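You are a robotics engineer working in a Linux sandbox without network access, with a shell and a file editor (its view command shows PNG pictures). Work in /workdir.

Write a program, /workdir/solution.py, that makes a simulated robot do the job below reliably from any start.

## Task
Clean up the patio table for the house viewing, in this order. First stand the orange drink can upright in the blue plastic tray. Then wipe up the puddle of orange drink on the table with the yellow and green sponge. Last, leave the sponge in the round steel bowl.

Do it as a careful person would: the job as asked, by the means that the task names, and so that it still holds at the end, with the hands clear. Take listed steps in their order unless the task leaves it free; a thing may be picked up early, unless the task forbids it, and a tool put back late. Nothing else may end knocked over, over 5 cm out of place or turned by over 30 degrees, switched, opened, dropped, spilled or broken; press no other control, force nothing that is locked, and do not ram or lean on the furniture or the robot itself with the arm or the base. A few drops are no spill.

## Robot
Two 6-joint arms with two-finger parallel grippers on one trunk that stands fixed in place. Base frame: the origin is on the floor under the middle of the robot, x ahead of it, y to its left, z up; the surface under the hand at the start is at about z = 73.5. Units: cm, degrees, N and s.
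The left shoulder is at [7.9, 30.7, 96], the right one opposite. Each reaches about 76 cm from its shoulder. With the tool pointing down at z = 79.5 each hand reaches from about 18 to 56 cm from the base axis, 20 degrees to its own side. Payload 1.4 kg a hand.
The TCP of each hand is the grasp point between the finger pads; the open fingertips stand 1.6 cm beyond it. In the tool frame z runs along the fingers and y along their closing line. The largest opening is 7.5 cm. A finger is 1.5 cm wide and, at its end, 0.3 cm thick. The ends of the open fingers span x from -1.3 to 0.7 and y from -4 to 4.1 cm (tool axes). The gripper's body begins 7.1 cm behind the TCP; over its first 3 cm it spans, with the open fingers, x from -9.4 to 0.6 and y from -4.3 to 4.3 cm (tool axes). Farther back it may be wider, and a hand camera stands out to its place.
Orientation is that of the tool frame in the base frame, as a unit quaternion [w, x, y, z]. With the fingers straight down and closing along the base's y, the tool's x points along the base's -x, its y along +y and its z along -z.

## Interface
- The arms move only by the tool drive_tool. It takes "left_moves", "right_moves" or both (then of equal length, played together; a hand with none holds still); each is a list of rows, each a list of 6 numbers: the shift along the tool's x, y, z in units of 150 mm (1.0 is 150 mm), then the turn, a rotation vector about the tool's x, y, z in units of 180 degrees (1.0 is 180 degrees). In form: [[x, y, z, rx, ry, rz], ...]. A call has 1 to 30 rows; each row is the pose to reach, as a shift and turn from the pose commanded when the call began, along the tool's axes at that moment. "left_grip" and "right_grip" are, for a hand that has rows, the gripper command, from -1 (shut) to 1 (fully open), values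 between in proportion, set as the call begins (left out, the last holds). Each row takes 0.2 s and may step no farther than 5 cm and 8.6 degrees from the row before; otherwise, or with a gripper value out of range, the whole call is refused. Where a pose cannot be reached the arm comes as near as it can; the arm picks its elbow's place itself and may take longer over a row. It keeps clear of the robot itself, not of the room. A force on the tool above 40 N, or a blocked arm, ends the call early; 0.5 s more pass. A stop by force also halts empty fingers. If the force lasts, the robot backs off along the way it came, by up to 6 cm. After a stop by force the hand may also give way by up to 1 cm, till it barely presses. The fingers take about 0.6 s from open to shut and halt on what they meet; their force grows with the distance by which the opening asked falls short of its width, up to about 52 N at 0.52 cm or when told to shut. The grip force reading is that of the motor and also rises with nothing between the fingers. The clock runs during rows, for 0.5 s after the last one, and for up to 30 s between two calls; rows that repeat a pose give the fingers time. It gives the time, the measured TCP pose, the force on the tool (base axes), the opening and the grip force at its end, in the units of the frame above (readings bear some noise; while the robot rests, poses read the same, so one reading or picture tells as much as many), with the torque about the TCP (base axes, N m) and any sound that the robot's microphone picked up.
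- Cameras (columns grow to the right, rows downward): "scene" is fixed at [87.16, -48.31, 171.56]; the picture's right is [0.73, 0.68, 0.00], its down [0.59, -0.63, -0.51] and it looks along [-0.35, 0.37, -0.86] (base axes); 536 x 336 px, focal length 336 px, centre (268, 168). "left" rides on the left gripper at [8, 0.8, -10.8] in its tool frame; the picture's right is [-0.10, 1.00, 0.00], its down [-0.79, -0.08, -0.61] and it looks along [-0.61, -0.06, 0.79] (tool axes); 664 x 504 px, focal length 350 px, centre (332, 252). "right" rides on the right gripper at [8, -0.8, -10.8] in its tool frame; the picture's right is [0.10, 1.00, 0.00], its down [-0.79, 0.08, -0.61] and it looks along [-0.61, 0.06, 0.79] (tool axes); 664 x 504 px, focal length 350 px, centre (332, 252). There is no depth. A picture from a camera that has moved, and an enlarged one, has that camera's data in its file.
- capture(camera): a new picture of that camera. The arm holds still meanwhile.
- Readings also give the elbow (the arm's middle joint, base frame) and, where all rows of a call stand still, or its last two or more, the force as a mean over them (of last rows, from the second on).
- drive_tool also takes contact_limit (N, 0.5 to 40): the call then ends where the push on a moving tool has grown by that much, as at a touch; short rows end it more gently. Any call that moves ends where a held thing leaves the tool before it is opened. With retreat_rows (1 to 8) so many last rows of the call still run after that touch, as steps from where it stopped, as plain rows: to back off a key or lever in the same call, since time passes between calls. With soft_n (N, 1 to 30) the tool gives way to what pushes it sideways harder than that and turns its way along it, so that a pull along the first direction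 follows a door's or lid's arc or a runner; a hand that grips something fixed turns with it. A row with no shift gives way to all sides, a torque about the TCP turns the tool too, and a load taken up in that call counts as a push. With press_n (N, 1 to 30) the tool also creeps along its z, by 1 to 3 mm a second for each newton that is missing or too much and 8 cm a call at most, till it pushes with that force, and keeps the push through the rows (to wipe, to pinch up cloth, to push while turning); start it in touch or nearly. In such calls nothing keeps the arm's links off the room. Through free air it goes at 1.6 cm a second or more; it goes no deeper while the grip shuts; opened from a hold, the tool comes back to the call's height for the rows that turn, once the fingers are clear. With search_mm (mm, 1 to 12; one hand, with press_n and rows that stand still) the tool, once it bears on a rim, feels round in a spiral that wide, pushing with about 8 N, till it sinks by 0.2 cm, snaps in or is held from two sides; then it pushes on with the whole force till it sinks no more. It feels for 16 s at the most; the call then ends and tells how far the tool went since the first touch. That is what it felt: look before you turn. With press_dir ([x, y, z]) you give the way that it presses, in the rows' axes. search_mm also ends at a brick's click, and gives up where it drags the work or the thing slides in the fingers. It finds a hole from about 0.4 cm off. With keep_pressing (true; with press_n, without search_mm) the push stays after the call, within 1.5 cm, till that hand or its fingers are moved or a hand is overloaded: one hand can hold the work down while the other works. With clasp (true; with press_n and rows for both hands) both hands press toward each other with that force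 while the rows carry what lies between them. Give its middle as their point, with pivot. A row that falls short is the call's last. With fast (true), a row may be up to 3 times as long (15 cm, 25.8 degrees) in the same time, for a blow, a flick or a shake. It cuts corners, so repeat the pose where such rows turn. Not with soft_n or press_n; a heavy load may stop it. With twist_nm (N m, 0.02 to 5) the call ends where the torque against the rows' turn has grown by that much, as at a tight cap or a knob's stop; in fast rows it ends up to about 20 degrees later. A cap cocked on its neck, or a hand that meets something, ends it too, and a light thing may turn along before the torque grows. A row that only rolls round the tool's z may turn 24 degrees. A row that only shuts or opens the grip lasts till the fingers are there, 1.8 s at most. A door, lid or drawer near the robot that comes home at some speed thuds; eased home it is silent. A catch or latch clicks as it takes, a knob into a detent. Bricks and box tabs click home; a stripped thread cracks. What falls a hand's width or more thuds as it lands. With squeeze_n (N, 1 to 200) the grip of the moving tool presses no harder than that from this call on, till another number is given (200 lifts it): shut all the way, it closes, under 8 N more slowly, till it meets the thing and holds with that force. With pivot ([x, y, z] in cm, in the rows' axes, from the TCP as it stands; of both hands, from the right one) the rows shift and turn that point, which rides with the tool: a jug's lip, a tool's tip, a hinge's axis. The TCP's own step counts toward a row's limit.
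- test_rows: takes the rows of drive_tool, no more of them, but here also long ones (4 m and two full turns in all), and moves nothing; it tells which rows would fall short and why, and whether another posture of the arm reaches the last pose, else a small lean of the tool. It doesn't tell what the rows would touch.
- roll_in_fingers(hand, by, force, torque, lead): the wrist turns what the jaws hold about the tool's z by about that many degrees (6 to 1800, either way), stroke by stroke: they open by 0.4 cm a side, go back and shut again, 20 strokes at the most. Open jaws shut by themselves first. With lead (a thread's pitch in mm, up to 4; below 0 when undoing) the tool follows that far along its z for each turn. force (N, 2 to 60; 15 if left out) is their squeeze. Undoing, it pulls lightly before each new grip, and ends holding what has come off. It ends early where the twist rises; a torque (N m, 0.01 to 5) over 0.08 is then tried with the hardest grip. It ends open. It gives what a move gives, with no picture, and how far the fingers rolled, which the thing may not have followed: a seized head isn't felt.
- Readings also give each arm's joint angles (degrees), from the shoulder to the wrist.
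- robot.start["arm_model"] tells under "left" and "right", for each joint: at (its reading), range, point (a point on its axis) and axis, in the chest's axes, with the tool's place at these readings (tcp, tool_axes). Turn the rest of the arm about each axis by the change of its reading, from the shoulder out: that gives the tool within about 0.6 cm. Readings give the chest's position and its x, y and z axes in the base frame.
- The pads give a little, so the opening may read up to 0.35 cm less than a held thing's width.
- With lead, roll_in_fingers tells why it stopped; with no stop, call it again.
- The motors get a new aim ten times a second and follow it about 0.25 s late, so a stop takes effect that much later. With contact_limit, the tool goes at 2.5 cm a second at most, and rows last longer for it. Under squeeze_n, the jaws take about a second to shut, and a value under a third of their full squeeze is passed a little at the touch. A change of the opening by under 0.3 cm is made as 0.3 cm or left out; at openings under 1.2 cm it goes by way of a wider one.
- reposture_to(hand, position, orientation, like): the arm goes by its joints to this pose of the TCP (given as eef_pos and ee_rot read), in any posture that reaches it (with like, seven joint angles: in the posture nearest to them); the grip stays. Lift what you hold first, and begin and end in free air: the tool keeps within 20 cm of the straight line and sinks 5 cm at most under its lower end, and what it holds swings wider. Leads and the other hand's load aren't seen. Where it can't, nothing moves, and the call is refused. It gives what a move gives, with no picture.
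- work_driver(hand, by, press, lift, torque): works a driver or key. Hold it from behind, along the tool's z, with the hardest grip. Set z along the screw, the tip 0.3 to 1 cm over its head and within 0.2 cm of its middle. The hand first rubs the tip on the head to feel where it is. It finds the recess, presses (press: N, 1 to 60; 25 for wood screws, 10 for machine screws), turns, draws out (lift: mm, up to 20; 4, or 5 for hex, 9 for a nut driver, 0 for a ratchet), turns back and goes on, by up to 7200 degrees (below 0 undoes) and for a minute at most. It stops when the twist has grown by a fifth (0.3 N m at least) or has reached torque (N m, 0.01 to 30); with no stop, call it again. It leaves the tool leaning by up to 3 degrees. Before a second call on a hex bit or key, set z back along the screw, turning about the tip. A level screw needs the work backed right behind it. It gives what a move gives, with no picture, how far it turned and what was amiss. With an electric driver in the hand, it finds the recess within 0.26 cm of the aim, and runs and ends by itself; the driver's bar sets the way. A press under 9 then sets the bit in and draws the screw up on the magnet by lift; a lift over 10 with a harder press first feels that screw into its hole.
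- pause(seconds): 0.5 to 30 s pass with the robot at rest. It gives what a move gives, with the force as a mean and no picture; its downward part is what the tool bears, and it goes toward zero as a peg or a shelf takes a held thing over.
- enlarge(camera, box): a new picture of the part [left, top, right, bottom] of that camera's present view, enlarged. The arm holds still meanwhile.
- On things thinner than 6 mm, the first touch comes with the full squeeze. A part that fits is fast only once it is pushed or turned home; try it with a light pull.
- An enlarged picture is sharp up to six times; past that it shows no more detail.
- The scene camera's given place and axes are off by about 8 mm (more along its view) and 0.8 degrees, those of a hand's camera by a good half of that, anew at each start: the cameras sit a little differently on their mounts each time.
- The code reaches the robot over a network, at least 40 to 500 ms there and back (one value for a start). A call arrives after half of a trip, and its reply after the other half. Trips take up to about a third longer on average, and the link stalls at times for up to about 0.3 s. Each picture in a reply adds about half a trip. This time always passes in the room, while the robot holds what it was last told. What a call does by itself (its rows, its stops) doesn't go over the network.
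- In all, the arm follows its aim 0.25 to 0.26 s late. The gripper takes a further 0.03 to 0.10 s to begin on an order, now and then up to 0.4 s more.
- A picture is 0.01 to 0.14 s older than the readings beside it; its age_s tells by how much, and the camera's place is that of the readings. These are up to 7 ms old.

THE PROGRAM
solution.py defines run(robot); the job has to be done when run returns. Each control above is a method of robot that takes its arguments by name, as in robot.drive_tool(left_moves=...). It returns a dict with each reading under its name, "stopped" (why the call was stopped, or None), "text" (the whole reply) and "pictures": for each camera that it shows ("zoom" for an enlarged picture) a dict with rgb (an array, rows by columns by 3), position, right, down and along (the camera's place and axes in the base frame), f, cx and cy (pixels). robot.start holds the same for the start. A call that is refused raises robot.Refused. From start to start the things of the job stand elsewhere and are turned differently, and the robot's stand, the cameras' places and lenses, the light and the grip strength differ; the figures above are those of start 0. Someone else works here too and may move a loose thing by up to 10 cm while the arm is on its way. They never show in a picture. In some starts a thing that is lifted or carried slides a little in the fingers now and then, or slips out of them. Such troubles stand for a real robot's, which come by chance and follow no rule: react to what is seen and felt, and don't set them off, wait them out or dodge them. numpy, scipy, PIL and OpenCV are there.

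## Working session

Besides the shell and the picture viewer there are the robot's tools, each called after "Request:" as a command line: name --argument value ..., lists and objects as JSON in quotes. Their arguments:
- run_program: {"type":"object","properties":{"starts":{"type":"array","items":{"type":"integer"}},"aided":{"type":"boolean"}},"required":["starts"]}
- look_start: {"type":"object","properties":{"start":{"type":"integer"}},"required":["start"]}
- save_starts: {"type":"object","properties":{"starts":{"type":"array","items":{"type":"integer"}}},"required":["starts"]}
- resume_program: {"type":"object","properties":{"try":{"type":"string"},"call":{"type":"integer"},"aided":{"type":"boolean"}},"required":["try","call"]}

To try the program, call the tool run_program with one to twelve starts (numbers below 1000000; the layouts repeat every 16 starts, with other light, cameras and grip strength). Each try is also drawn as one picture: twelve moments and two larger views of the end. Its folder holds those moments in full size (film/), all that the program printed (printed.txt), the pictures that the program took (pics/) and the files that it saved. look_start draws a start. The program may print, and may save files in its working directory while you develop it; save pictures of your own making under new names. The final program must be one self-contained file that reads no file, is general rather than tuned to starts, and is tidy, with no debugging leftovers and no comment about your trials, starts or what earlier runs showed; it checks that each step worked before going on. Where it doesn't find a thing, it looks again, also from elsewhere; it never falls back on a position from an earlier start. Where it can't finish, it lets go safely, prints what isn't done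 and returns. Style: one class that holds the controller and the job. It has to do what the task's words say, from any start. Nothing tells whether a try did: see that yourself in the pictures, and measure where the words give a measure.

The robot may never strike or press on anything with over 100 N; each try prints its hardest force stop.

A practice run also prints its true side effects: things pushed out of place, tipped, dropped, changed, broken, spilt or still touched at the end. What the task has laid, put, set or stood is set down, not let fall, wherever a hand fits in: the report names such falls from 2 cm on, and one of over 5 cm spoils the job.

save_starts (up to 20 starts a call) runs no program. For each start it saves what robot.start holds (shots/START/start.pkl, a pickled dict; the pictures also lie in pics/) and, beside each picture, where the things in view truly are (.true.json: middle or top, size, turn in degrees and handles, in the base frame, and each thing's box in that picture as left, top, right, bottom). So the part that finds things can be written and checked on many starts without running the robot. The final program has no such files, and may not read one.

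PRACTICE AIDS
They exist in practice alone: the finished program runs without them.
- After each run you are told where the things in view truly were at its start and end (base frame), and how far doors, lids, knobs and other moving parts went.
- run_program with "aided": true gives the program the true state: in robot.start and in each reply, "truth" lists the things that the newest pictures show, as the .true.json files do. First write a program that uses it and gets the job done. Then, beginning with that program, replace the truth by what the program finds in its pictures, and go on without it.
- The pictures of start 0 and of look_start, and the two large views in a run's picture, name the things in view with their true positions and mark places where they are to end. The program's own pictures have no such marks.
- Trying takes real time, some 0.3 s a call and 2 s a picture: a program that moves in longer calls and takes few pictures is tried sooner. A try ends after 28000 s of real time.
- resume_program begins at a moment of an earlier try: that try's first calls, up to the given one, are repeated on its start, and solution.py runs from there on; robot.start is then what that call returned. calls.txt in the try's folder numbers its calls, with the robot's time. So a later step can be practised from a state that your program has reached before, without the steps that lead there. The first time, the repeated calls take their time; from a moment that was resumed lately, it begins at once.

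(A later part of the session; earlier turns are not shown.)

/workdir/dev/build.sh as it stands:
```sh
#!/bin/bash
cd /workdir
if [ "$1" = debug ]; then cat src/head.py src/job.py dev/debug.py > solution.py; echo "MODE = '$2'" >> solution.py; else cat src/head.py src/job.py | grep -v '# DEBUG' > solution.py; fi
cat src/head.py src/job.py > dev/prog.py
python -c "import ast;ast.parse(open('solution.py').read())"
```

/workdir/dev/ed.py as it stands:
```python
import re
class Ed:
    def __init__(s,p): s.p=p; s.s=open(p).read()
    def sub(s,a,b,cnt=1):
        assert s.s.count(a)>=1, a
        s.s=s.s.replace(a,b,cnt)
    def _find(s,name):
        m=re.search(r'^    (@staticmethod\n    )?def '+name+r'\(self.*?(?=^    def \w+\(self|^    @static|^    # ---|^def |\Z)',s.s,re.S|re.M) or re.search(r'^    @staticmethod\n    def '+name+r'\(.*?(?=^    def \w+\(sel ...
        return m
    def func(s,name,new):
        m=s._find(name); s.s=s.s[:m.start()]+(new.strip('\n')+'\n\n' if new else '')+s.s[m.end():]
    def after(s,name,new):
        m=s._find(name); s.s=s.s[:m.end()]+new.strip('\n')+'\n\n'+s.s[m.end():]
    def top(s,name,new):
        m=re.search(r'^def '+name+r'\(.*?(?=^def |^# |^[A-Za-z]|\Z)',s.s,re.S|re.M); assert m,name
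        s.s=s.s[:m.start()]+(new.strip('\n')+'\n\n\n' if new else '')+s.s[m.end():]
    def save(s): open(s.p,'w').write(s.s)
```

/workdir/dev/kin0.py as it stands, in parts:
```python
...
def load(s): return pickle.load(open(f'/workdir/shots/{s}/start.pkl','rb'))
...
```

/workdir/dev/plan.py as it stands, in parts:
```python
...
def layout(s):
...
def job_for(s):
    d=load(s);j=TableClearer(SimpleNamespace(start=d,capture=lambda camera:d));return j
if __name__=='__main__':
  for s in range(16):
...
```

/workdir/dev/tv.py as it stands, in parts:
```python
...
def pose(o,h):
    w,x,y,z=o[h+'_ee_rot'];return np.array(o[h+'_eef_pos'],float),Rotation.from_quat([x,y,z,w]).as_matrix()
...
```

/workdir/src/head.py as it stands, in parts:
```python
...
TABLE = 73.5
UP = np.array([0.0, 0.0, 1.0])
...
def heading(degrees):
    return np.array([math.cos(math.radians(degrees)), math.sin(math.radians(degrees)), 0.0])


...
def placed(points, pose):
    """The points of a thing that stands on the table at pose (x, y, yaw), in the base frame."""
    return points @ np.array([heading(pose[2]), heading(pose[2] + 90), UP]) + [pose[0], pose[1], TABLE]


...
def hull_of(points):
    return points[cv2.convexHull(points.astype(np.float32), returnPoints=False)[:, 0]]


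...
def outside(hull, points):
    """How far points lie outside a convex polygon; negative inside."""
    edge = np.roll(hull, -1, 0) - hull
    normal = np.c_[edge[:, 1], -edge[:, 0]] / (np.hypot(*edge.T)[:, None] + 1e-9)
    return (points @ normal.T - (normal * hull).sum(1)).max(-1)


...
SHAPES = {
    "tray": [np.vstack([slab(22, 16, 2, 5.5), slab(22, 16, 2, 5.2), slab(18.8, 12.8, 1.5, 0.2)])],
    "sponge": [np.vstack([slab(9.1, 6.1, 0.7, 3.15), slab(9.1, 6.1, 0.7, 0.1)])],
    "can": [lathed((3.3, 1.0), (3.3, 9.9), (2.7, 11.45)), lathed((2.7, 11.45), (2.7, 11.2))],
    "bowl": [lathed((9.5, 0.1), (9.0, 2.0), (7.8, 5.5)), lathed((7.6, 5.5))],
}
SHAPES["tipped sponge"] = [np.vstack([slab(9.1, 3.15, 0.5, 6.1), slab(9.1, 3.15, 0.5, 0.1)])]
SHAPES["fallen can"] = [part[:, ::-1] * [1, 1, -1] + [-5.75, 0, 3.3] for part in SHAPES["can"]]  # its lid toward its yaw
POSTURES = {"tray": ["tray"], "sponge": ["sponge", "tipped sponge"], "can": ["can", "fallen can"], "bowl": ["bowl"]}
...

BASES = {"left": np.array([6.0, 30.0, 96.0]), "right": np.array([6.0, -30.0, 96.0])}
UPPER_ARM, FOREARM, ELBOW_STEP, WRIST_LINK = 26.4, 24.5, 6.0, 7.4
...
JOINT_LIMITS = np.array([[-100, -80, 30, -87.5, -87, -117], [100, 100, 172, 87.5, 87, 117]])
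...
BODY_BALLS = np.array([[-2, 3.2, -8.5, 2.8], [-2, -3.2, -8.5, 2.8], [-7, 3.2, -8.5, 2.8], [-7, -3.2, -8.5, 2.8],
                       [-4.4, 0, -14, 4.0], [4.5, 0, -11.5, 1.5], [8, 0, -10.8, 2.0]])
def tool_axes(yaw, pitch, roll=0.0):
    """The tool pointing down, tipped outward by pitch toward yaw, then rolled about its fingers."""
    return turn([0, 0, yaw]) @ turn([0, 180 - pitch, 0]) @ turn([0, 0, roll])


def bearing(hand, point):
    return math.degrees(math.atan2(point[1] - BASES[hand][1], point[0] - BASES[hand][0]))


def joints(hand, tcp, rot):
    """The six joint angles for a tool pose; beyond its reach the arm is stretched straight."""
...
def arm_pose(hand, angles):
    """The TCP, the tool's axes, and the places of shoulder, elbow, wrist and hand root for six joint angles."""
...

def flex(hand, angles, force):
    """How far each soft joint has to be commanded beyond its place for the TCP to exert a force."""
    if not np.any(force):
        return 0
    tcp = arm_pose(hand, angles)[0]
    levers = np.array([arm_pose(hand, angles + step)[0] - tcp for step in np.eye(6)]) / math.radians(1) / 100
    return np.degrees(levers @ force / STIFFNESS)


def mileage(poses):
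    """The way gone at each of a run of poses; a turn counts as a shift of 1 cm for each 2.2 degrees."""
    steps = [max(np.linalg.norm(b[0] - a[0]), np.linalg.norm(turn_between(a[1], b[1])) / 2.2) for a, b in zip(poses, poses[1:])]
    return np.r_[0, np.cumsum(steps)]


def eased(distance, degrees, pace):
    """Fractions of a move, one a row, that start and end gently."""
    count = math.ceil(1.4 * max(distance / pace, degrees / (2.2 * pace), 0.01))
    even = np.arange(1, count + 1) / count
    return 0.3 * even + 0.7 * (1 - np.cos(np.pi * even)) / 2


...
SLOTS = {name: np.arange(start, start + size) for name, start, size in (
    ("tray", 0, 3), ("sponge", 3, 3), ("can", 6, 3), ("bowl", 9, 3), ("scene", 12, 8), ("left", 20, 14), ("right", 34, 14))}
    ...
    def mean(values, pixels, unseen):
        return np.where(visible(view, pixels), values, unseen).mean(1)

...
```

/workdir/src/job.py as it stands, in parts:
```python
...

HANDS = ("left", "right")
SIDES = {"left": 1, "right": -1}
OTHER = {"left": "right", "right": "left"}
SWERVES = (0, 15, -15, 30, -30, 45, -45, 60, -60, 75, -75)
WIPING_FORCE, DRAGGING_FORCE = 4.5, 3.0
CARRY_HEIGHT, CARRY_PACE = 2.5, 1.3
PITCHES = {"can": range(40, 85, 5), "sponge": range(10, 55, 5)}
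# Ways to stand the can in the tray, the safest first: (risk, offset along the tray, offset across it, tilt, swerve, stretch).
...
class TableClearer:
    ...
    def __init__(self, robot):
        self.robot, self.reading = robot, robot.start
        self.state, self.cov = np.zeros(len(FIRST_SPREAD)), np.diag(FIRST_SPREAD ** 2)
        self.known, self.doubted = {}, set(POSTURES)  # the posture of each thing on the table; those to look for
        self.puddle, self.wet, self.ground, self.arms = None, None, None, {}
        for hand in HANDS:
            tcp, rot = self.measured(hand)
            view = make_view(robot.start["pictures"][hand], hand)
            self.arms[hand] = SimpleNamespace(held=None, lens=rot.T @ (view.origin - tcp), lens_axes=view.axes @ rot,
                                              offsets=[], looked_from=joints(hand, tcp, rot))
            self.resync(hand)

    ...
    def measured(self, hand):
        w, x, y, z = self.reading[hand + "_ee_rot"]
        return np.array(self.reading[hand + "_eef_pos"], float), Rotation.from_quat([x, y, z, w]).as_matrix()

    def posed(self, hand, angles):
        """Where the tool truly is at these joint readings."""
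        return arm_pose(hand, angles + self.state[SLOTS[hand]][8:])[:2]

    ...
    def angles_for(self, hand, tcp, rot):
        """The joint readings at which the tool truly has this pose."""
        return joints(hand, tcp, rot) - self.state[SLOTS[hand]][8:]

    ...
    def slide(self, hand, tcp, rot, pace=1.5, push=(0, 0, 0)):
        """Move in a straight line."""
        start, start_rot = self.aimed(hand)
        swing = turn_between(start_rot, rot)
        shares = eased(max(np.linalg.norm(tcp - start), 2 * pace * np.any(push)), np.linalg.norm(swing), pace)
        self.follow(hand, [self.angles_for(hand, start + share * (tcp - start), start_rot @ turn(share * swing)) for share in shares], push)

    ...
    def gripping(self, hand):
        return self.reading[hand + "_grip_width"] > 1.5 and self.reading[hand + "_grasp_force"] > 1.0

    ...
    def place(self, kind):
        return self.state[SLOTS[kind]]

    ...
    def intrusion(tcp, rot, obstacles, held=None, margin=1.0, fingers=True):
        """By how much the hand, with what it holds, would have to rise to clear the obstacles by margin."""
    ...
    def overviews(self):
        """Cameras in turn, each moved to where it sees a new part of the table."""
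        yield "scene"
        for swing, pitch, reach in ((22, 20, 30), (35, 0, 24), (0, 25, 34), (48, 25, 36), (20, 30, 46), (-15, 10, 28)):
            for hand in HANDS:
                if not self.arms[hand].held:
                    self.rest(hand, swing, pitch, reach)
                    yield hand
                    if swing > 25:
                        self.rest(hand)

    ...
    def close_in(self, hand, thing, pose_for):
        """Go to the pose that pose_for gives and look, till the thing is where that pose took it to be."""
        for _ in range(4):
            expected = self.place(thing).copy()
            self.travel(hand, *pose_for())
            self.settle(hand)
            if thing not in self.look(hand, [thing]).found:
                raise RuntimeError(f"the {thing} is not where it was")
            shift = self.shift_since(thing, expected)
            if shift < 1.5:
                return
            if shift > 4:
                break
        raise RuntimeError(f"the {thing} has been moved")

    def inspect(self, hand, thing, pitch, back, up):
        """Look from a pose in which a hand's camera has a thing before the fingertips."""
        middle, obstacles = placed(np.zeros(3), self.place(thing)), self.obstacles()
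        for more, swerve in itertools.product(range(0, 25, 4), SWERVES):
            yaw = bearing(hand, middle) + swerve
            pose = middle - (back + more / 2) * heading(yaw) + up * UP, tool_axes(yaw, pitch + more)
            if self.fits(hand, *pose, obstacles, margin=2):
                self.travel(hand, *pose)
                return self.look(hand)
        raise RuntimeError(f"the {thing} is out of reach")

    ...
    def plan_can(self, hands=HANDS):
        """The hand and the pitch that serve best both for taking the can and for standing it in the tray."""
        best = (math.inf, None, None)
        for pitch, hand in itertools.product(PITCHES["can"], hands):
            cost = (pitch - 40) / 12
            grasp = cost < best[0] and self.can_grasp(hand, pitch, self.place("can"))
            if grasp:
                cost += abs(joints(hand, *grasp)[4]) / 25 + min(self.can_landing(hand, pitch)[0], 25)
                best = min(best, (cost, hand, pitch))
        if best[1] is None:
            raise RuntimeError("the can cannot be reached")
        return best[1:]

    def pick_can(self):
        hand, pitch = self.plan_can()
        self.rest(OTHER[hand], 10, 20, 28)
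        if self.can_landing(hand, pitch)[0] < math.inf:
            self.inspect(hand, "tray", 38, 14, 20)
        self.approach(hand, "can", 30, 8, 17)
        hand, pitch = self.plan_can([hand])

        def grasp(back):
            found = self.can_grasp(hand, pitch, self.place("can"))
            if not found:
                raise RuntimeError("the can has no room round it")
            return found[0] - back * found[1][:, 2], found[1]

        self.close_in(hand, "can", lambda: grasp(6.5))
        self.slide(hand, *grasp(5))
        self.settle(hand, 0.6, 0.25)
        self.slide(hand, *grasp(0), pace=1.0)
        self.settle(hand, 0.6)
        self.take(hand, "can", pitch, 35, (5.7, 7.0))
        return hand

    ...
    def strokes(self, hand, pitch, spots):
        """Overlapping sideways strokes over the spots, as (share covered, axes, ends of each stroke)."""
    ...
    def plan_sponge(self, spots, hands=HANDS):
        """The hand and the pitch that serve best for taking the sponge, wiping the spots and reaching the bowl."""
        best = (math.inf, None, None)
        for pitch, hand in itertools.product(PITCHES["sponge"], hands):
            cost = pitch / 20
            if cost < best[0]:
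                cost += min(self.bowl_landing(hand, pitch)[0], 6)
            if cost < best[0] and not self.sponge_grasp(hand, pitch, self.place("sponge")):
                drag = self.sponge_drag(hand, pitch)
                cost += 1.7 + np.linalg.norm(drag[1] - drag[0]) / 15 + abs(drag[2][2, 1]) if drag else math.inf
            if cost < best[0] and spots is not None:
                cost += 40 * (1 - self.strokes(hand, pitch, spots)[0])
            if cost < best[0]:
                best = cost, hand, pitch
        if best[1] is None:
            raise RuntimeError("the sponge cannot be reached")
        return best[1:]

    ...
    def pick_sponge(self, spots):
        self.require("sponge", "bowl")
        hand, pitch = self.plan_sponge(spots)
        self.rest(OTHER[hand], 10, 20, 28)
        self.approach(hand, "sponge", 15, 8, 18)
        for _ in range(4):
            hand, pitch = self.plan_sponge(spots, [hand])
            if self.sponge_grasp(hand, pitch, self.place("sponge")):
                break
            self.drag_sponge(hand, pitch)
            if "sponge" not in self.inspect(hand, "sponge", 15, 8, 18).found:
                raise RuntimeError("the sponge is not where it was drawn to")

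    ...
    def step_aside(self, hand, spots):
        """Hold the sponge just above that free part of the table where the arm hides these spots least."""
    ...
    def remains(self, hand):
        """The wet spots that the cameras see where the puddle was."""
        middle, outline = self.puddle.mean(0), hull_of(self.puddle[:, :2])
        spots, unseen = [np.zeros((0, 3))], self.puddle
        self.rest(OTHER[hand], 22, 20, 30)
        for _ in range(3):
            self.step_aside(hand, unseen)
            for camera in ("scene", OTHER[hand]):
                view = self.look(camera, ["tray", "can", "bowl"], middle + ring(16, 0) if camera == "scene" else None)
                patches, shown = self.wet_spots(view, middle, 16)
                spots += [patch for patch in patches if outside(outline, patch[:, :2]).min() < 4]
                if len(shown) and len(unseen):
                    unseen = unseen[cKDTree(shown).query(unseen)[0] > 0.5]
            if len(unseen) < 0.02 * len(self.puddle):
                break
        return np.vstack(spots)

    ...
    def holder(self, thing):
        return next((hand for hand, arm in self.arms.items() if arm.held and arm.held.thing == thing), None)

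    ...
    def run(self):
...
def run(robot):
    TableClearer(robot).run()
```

```bash
cd /workdir; python - <<'E'
import sys; sys.path.insert(0,'dev')
from ed import Ed
e=Ed('src/head.py')
e.sub('''def flex(hand''','''def skeleton(hand, angles):
    """Points along an arm, from its shoulder to its fingers and its camera."""
    tcp, rot, places = arm_pose(hand, angles)
    corners = np.vstack([places, tcp + np.array([[-6, 0, -8.5], [0, 0, 0], [7, 0, -11]]) @ rot.T])
    return np.linspace(corners[:-1], corners[1:], 4).reshape(-1, 3)


def arms_apart(hand, postures, other_postures):
    """Whether an arm in any of its postures keeps well clear of the other arm in any of its own."""
    mine = np.vstack([skeleton(hand, angles) for angles in postures])
    return all(cKDTree(mine).query(skeleton(OTHER[hand], angles))[0].min() > 19 for angles in other_postures)


def flex(hand''')
e.sub('''BASES = {''','''HANDS, OTHER = ("left", "right"), {"left": "right", "right": "left"}
BASES = {''')
e.save()
e=Ed('src/job.py')
e.sub('''HANDS = ("left", "right")
SIDES = {"left": 1, "right": -1}
OTHER = {"left": "right", "right": "left"}
''','')
e.func('travel','''
    def route(self, hand, tcp, rot, pace=3.0, hover=False):
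        """Joint angles that swing the arm to a pose, rising over whatever is in the way. With hover it doesn't come down at the end."""
        arm, obstacles = self.arms[hand], self.obstacles()
        start, goal = arm.aim, self.angles_for(hand, tcp, rot)
        way = [self.posed(hand, start + share * (goal - start)) for share in np.linspace(0, 1, 41)]
        way = [(np.r_[place[:2], z], axes) for (place, axes), z in zip(way, np.linspace(way[0][0][2], tcp[2], 41))]
        marks = mileage(way)
        lifts = np.array([self.intrusion(*pose, obstacles, arm.held, margin=2.6 if arm.held else 1.6) for pose in way])
        if arm.held:
            lifts = np.maximum(lifts, [TABLE + 1.5 - (place + arm.held.points @ axes.T)[:, 2].min() for place, axes in way])
        lifts = np.maximum((lifts - abs(marks - marks[:, None])).max(1), 0)
        way = [way[0], *((place + lift * UP, axes) for (place, axes), lift in zip(way, lifts)), *way[-1:] * (not hover)]
        angles = np.array([self.angles_for(hand, *pose) for pose in way])
        marks = np.r_[0, np.cumsum(np.maximum(np.diff(mileage(way)), abs(np.diff(angles, axis=0)[:, 1:3]).max(1) / 1.3) + 1e-6)]
        stops = marks[-1] * eased(marks[-1], 0, pace)
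        return np.array([np.interp(stops, marks, joint) for joint in angles.T]).T

    def travel(self, hand, tcp, rot, **options):
        """Follow the route to a pose. The other arm makes way if it has to."""
        path, other = self.route(hand, tcp, rot, **options), OTHER[hand]
        if not arms_apart(hand, path, [self.arms[other].aim]):
            self.rest(other, *WATCHING, clear_of=path)
        self.follow(hand, path)
''')
e.func('rest','''
    def rest(self, hand, swing=-20, pitch=0, reach=22, clear_of=None):
        """Hold the hand high near its own shoulder, swung inward by swing, or by less where the other arm needs the room."""
        arm, others = self.arms[hand], [self.arms[OTHER[hand]].aim] if clear_of is None else clear_of
        for yaw in np.arange(swing, -85, -12) * (1 if hand == "right" else -1):
            tcp, rot = BASES[hand] + reach * heading(yaw) + (2 + pitch / 5) * UP, tool_axes(yaw, pitch)
            angles = joints(hand, tcp, rot)
            if arms_apart(hand, [angles], others):
                break
        if abs(angles - arm.aim).max() > 1:
            self.follow(hand, self.route(hand, *self.posed(hand, angles)))
        if arm.adrift and not arm.held:
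            orientation = np.roll(Rotation.from_matrix(rot).as_quat(), 1).tolist()
            self.reading = self.robot.reposture_to(hand=hand, position=tcp.tolist(), orientation=orientation)
            arm.command, arm.aim, arm.lead, arm.trim, arm.adrift = (tcp, rot), angles, np.zeros(6), np.zeros(6), False
''')
e.sub('self.rest(OTHER[hand], 10, 20, 28)','self.rest(OTHER[hand], *WATCHING)',5)
e.sub('self.rest(OTHER[hand], 22, 20, 30)','self.rest(OTHER[hand], *WATCHING)')
e.sub('in ((22, 20, 30), (35','in (WATCHING, (35')
e.sub('WIPING_FORCE, DRAG','WATCHING = (22, 20, 30)  # swing, pitch and reach of a hand that watches the table\nWIPING_FORCE, DRAG')
e.sub('"can": range(40, 85, 5)','"can": [*range(40, 85, 5), 30, 20]')
e.sub('cost = (pitch - 40) / 12\n','cost = abs(pitch - 40) / 12 + self.staleness("can", hand, pitch)\n')
e.sub('cost = pitch / 20\n','cost = pitch / 20 + self.staleness("sponge", hand, pitch)\n')
e.sub('''        hand, pitch = self.plan_can()
''','''        hand, pitch = self.plan_can()
        self.tried.append(("can", hand, pitch))
''')
e.sub('''        hand, pitch = self.plan_sponge(spots)
''','''        hand, pitch = self.plan_sponge(spots)
        self.tried.append(("sponge", hand, pitch))
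''')
e.sub('self.puddle, self.wet, self.ground, self.arms = None, None, None, {}','self.puddle, self.wet, self.ground = None, None, None\n        self.arms, self.tried = {}, []')
e.after('holder','''
    def staleness(self, thing, hand, pitch):
        """What it costs to repeat a way of taking a thing that has gone wrong before."""
        pitches = [tried[2] for tried in self.tried if tried[:2] == (thing, hand)]
        return sum(0.5 + (earlier == pitch) for earlier in pitches[2:])
''')
e.sub('itertools.product(range(0, 25, 4), SWERVES):\n            yaw = bearing(hand, middle) + swerve\n            pose = middle - (back','itertools.product((*range(0, 25, 4), -8, -16, -24), SWERVES):\n            yaw = bearing(hand, middle) + swerve\n            pose = middle - (back')
e.save()
E
dev/build.sh debug
cat > dev/fake.py <<'E'
# kinematic dry run of the whole logic on perturbed / random layouts: fake.py N mode
from plan import *
from multiprocessing import Pool
import io,contextlib,traceback,pickle,os
START=load(0)
class Fake(TableClearer):
    def __init__(s,L,puddle,moves,rng):
        super().__init__(SimpleNamespace(start=START,Refused=ValueError,reposture_to=lambda **k:s.reading,pause=lambda **k:s.reading))
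        s.reading={k:v for k,v in START.items() if k!='pictures'};s.T={k:v.copy() for k,v in L.items()};s.P=puddle;s.moves=moves;s.log=[];s.calls=0;s.rows=0;s.post={k:k for k in L};s.inhand={};s.wetleft=puddle
    def send(s,hand,poses,**o):
        s.calls+=1;s.rows+=len(poses);s.arms[hand].command=poses[-1];a=s.arms[hand]
        t,r,_=arm_pose(hand,a.aim);q=Rotation.from_matrix(r).as_quat();s.reading[hand+'_eef_pos']=t;s.reading[hand+'_ee_rot']=np.roll(q,1)
        if hand+'_grip' in o:
            w=(o[hand+'_grip']+1)*3.75;near=[k for k in ('can','sponge') if np.linalg.norm(s.T[k][:2]-t[:2])<(1.5 if s.post[k]!='fallen can' else 5)]
            if w==0 and near: s.reading[hand+'_grip_width']={'can':6.4,'sponge':5}[near[0]];s.reading[hand+'_grasp_force']=5;s.inhand[hand]=near[0]
            else:
                if hand in s.inhand: k=s.inhand.pop(hand);s.T[k]=s.place(k).copy();s.post[k]=s.known.get(k,k)
                s.reading[hand+'_grip_width']=w;s.reading[hand+'_grasp_force']=0
    def follow(s,hand,path,push=(0,0,0)):
        a=s.arms[hand];who='/'.join(f.name for f in traceback.extract_stack()[-5:-1])
        path=np.array(path);over=np.maximum(path-JOINT_LIMITS[1],JOINT_LIMITS[0]-path).max(0)
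        if over.max()>0: s.log.append(f'limit q{over.argmax()+1} {over.max():.0f} {who}')
        if not 'route' in who and len(path)>1 and abs(np.diff(np.vstack([a.aim,path]),axis=0)).max()>25: s.log.append(f'jump {who}')
        mine=np.vstack([skeleton(hand,q) for q in path]);d=cKDTree(mine).query(skeleton(OTHER[hand],s.arms[OTHER[hand]].aim))[0].min()
        if d<14: s.log.append(f'arms {d:.0f} {who}')
        if min(np.linalg.norm((t+r@BODY_BALLS[-1,:3]-BASES[hand])[:2]) for t,r,_ in (arm_pose(hand,q) for q in path))<9.5: s.log.append(f'body {who}')
        super().follow(hand,path,push)
    def set_down(s,hand,tcp,rot): s.slide(hand,tcp,rot);return 0
    def look(s,camera,things=tuple(POSTURES),around=None):
        v=SimpleNamespace(found=set())
        for k in things:
            if not s.holder(k): s.state[SLOTS[k]]=s.T[k];s.known[k]=s.post[k];v.found.add(k)
        s.doubted-=v.found;return v
    def approach(s,hand,thing,*a):
        if thing in s.moves: s.T[thing]=s.moves.pop(thing)
        return super().approach(hand,thing,*a)
    def drag_sponge(s,hand,pitch): super().drag_sponge(hand,pitch);s.T['sponge']=s.place('sponge').copy()
    def note_puddle(s,view): s.puddle=s.wet=s.P
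    def wipe(s,hand,spots):
        super().wipe(hand,spots);_,rot,st=s.strokes(hand,s.arms[hand].held.pitch,spots);f=np.cross(rot[:,1],UP);w=s.wetleft
        for a,b in st:
            v=(w-a)@rot[:,1];w=w[~((abs((w-a)@f)<4.3)&(v>-2.4)&(v<np.linalg.norm(b-a)+2.4))]
        s.wetleft=w
    def remains(s,hand): s.rest(OTHER[hand],*WATCHING);s.step_aside(hand,s.puddle);return s.wetleft
    def sponge_is_in_bowl(s,hand): s.inspect(hand,'bowl',5,4,22);return np.linalg.norm((s.T['sponge']-s.T['bowl'])[:2])<4
def base(s):
    f=f'/tmp/lay{s}.pkl'
    if not os.path.exists(f):
        for q in (s+16,s):
            j=job_for(q);v=j.look('scene');L={k:v for k,v in layout(s).items() if k in POSTURES}
            for k in POSTURES: j.state[SLOTS[k]]=L[k];j.known[k]=k
            j.doubted=set();j.note_puddle(v)
            if j.puddle is not None: break
        pickle.dump((L,j.puddle),open(f,'wb'))
    return pickle.load(open(f,'rb'))
def ok(L,P,k,pose):
    b=placed(SHAPES[k][0],pose)[:,:2];r=min(np.hypot(*(pose[:2]-c[:2])) for c in BASES.values())
    return b[:,0].min()>26 and r<{'can':70,'sponge':71,'tray':78,'bowl':62}[k] and all(outside(hull_of(placed(SHAPES[o][0],L[o])[:,:2]),b).min()>1 and outside(hull_of(b),L[o][:2])>0 for o in L if o!=k) and outside(hull_of(b),P[:,:2]).min()>0
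def one(a):
    s,i,mode=a;rng=np.random.default_rng([s,i]);L,P=base(s);moves={}
    if mode=='shuffle':
        P=P+np.r_[rng.uniform(-6,4),rng.uniform(-15,15),0]
        for _ in range(2):
          for k in L:
            for _ in range(200):
                p=L[k]+np.r_[rng.uniform(-9,9),rng.uniform(-15,15),rng.uniform(-90,90)]
                if ok(L,P,k,p): L[k]=p;break
    else:
        for k in ('can','sponge'):
            for _ in range(50):
                p=L[k]+heading(rng.uniform(0,360))*rng.uniform(5,10)+[0,0,rng.uniform(-20,20)]
                if ok(L,P,k,p): moves[k]=p;break
    desc=f"{s}.{i} "+' '.join(f'{k[:3]}{moves.get(k,L[k]).round().astype(int).tolist()}' for k in L).replace(', ',',')+f' pud{P.mean(0)[:2].round().astype(int).tolist()}'
    j=Fake(L,P,moves,rng);o=io.StringIO();t=time.time()
    try:
        with contextlib.redirect_stdout(o): j.run()
    except Exception: o.write('CRASH '+traceback.format_exc()[-400:])
    msgs=[l.split(': ',1)[-1] if not l.startswith('Not') else l for l in o.getvalue().split('\n') if l and 'has been moved' not in l]
    return desc,list(dict.fromkeys(msgs+j.log)),time.time()-t,j.calls
if __name__=='__main__':
    for s in range(16): base(s)
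    A=[(s,i,sys.argv[2]) for s in range(16) for i in range(int(sys.argv[1]))] if len(sys.argv)<4 else [(*map(int,a.split('.')),sys.argv[2]) for a in sys.argv[3:]]
    with Pool(2) as p: R=p.map(one,A,1)
    for d,m,t,c in R:
        if m: print(d,f'{t:.0f}s',' | '.join(m)[:330])
    print(len(R),'runs',sum(any(x.startswith(('Not','CRASH')) for x in m) for d,m,t,c in R),'failed')
E
cd dev; export OMP_NUM_THREADS=1; time python fake.py 3 move
```

```text
0.2 can[68,12,54] tra[80,-25,-132] spo[47,-22,99] bow[36,-10,-129] pud[56, -16] 4s the can has been put down for a better grip
5.0 can[45,21,-178] tra[66,34,5] spo[72,-4,157] bow[56,-10,-133] pud[60, 12] 5s the sponge cannot be reached | Not done: wipe puddle, leave sponge in bowl.
7.0 can[31,25,-32] tra[58,56,61] spo[75,33,155] bow[48,5,54] pud[52, 27] 2s body stand_can_in_tray/pick_can/close_in/travel
15.0 can[35,27,138] tra[54,50,58] spo[71,6,46] bow[46,2,-42] pud[52, 19] 4s the puddle is out of reach | Not done: wipe puddle, leave sponge in bowl.
15.1 can[34,39,157] tra[54,50,58] spo[76,20,59] bow[46,2,-42] pud[52, 19] 4s the puddle is out of reach | Not done: wipe puddle, leave sponge in bowl.
15.2 can[33,30,135] tra[54,50,58] spo[66,14,51] bow[46,2,-42] pud[52, 19] 4s the puddle is out of reach | Not done: wipe puddle, leave sponge in bowl.
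48 runs 4 failed
real	1m20.016s
user	2m19.946s
sys	0m0.812s
```

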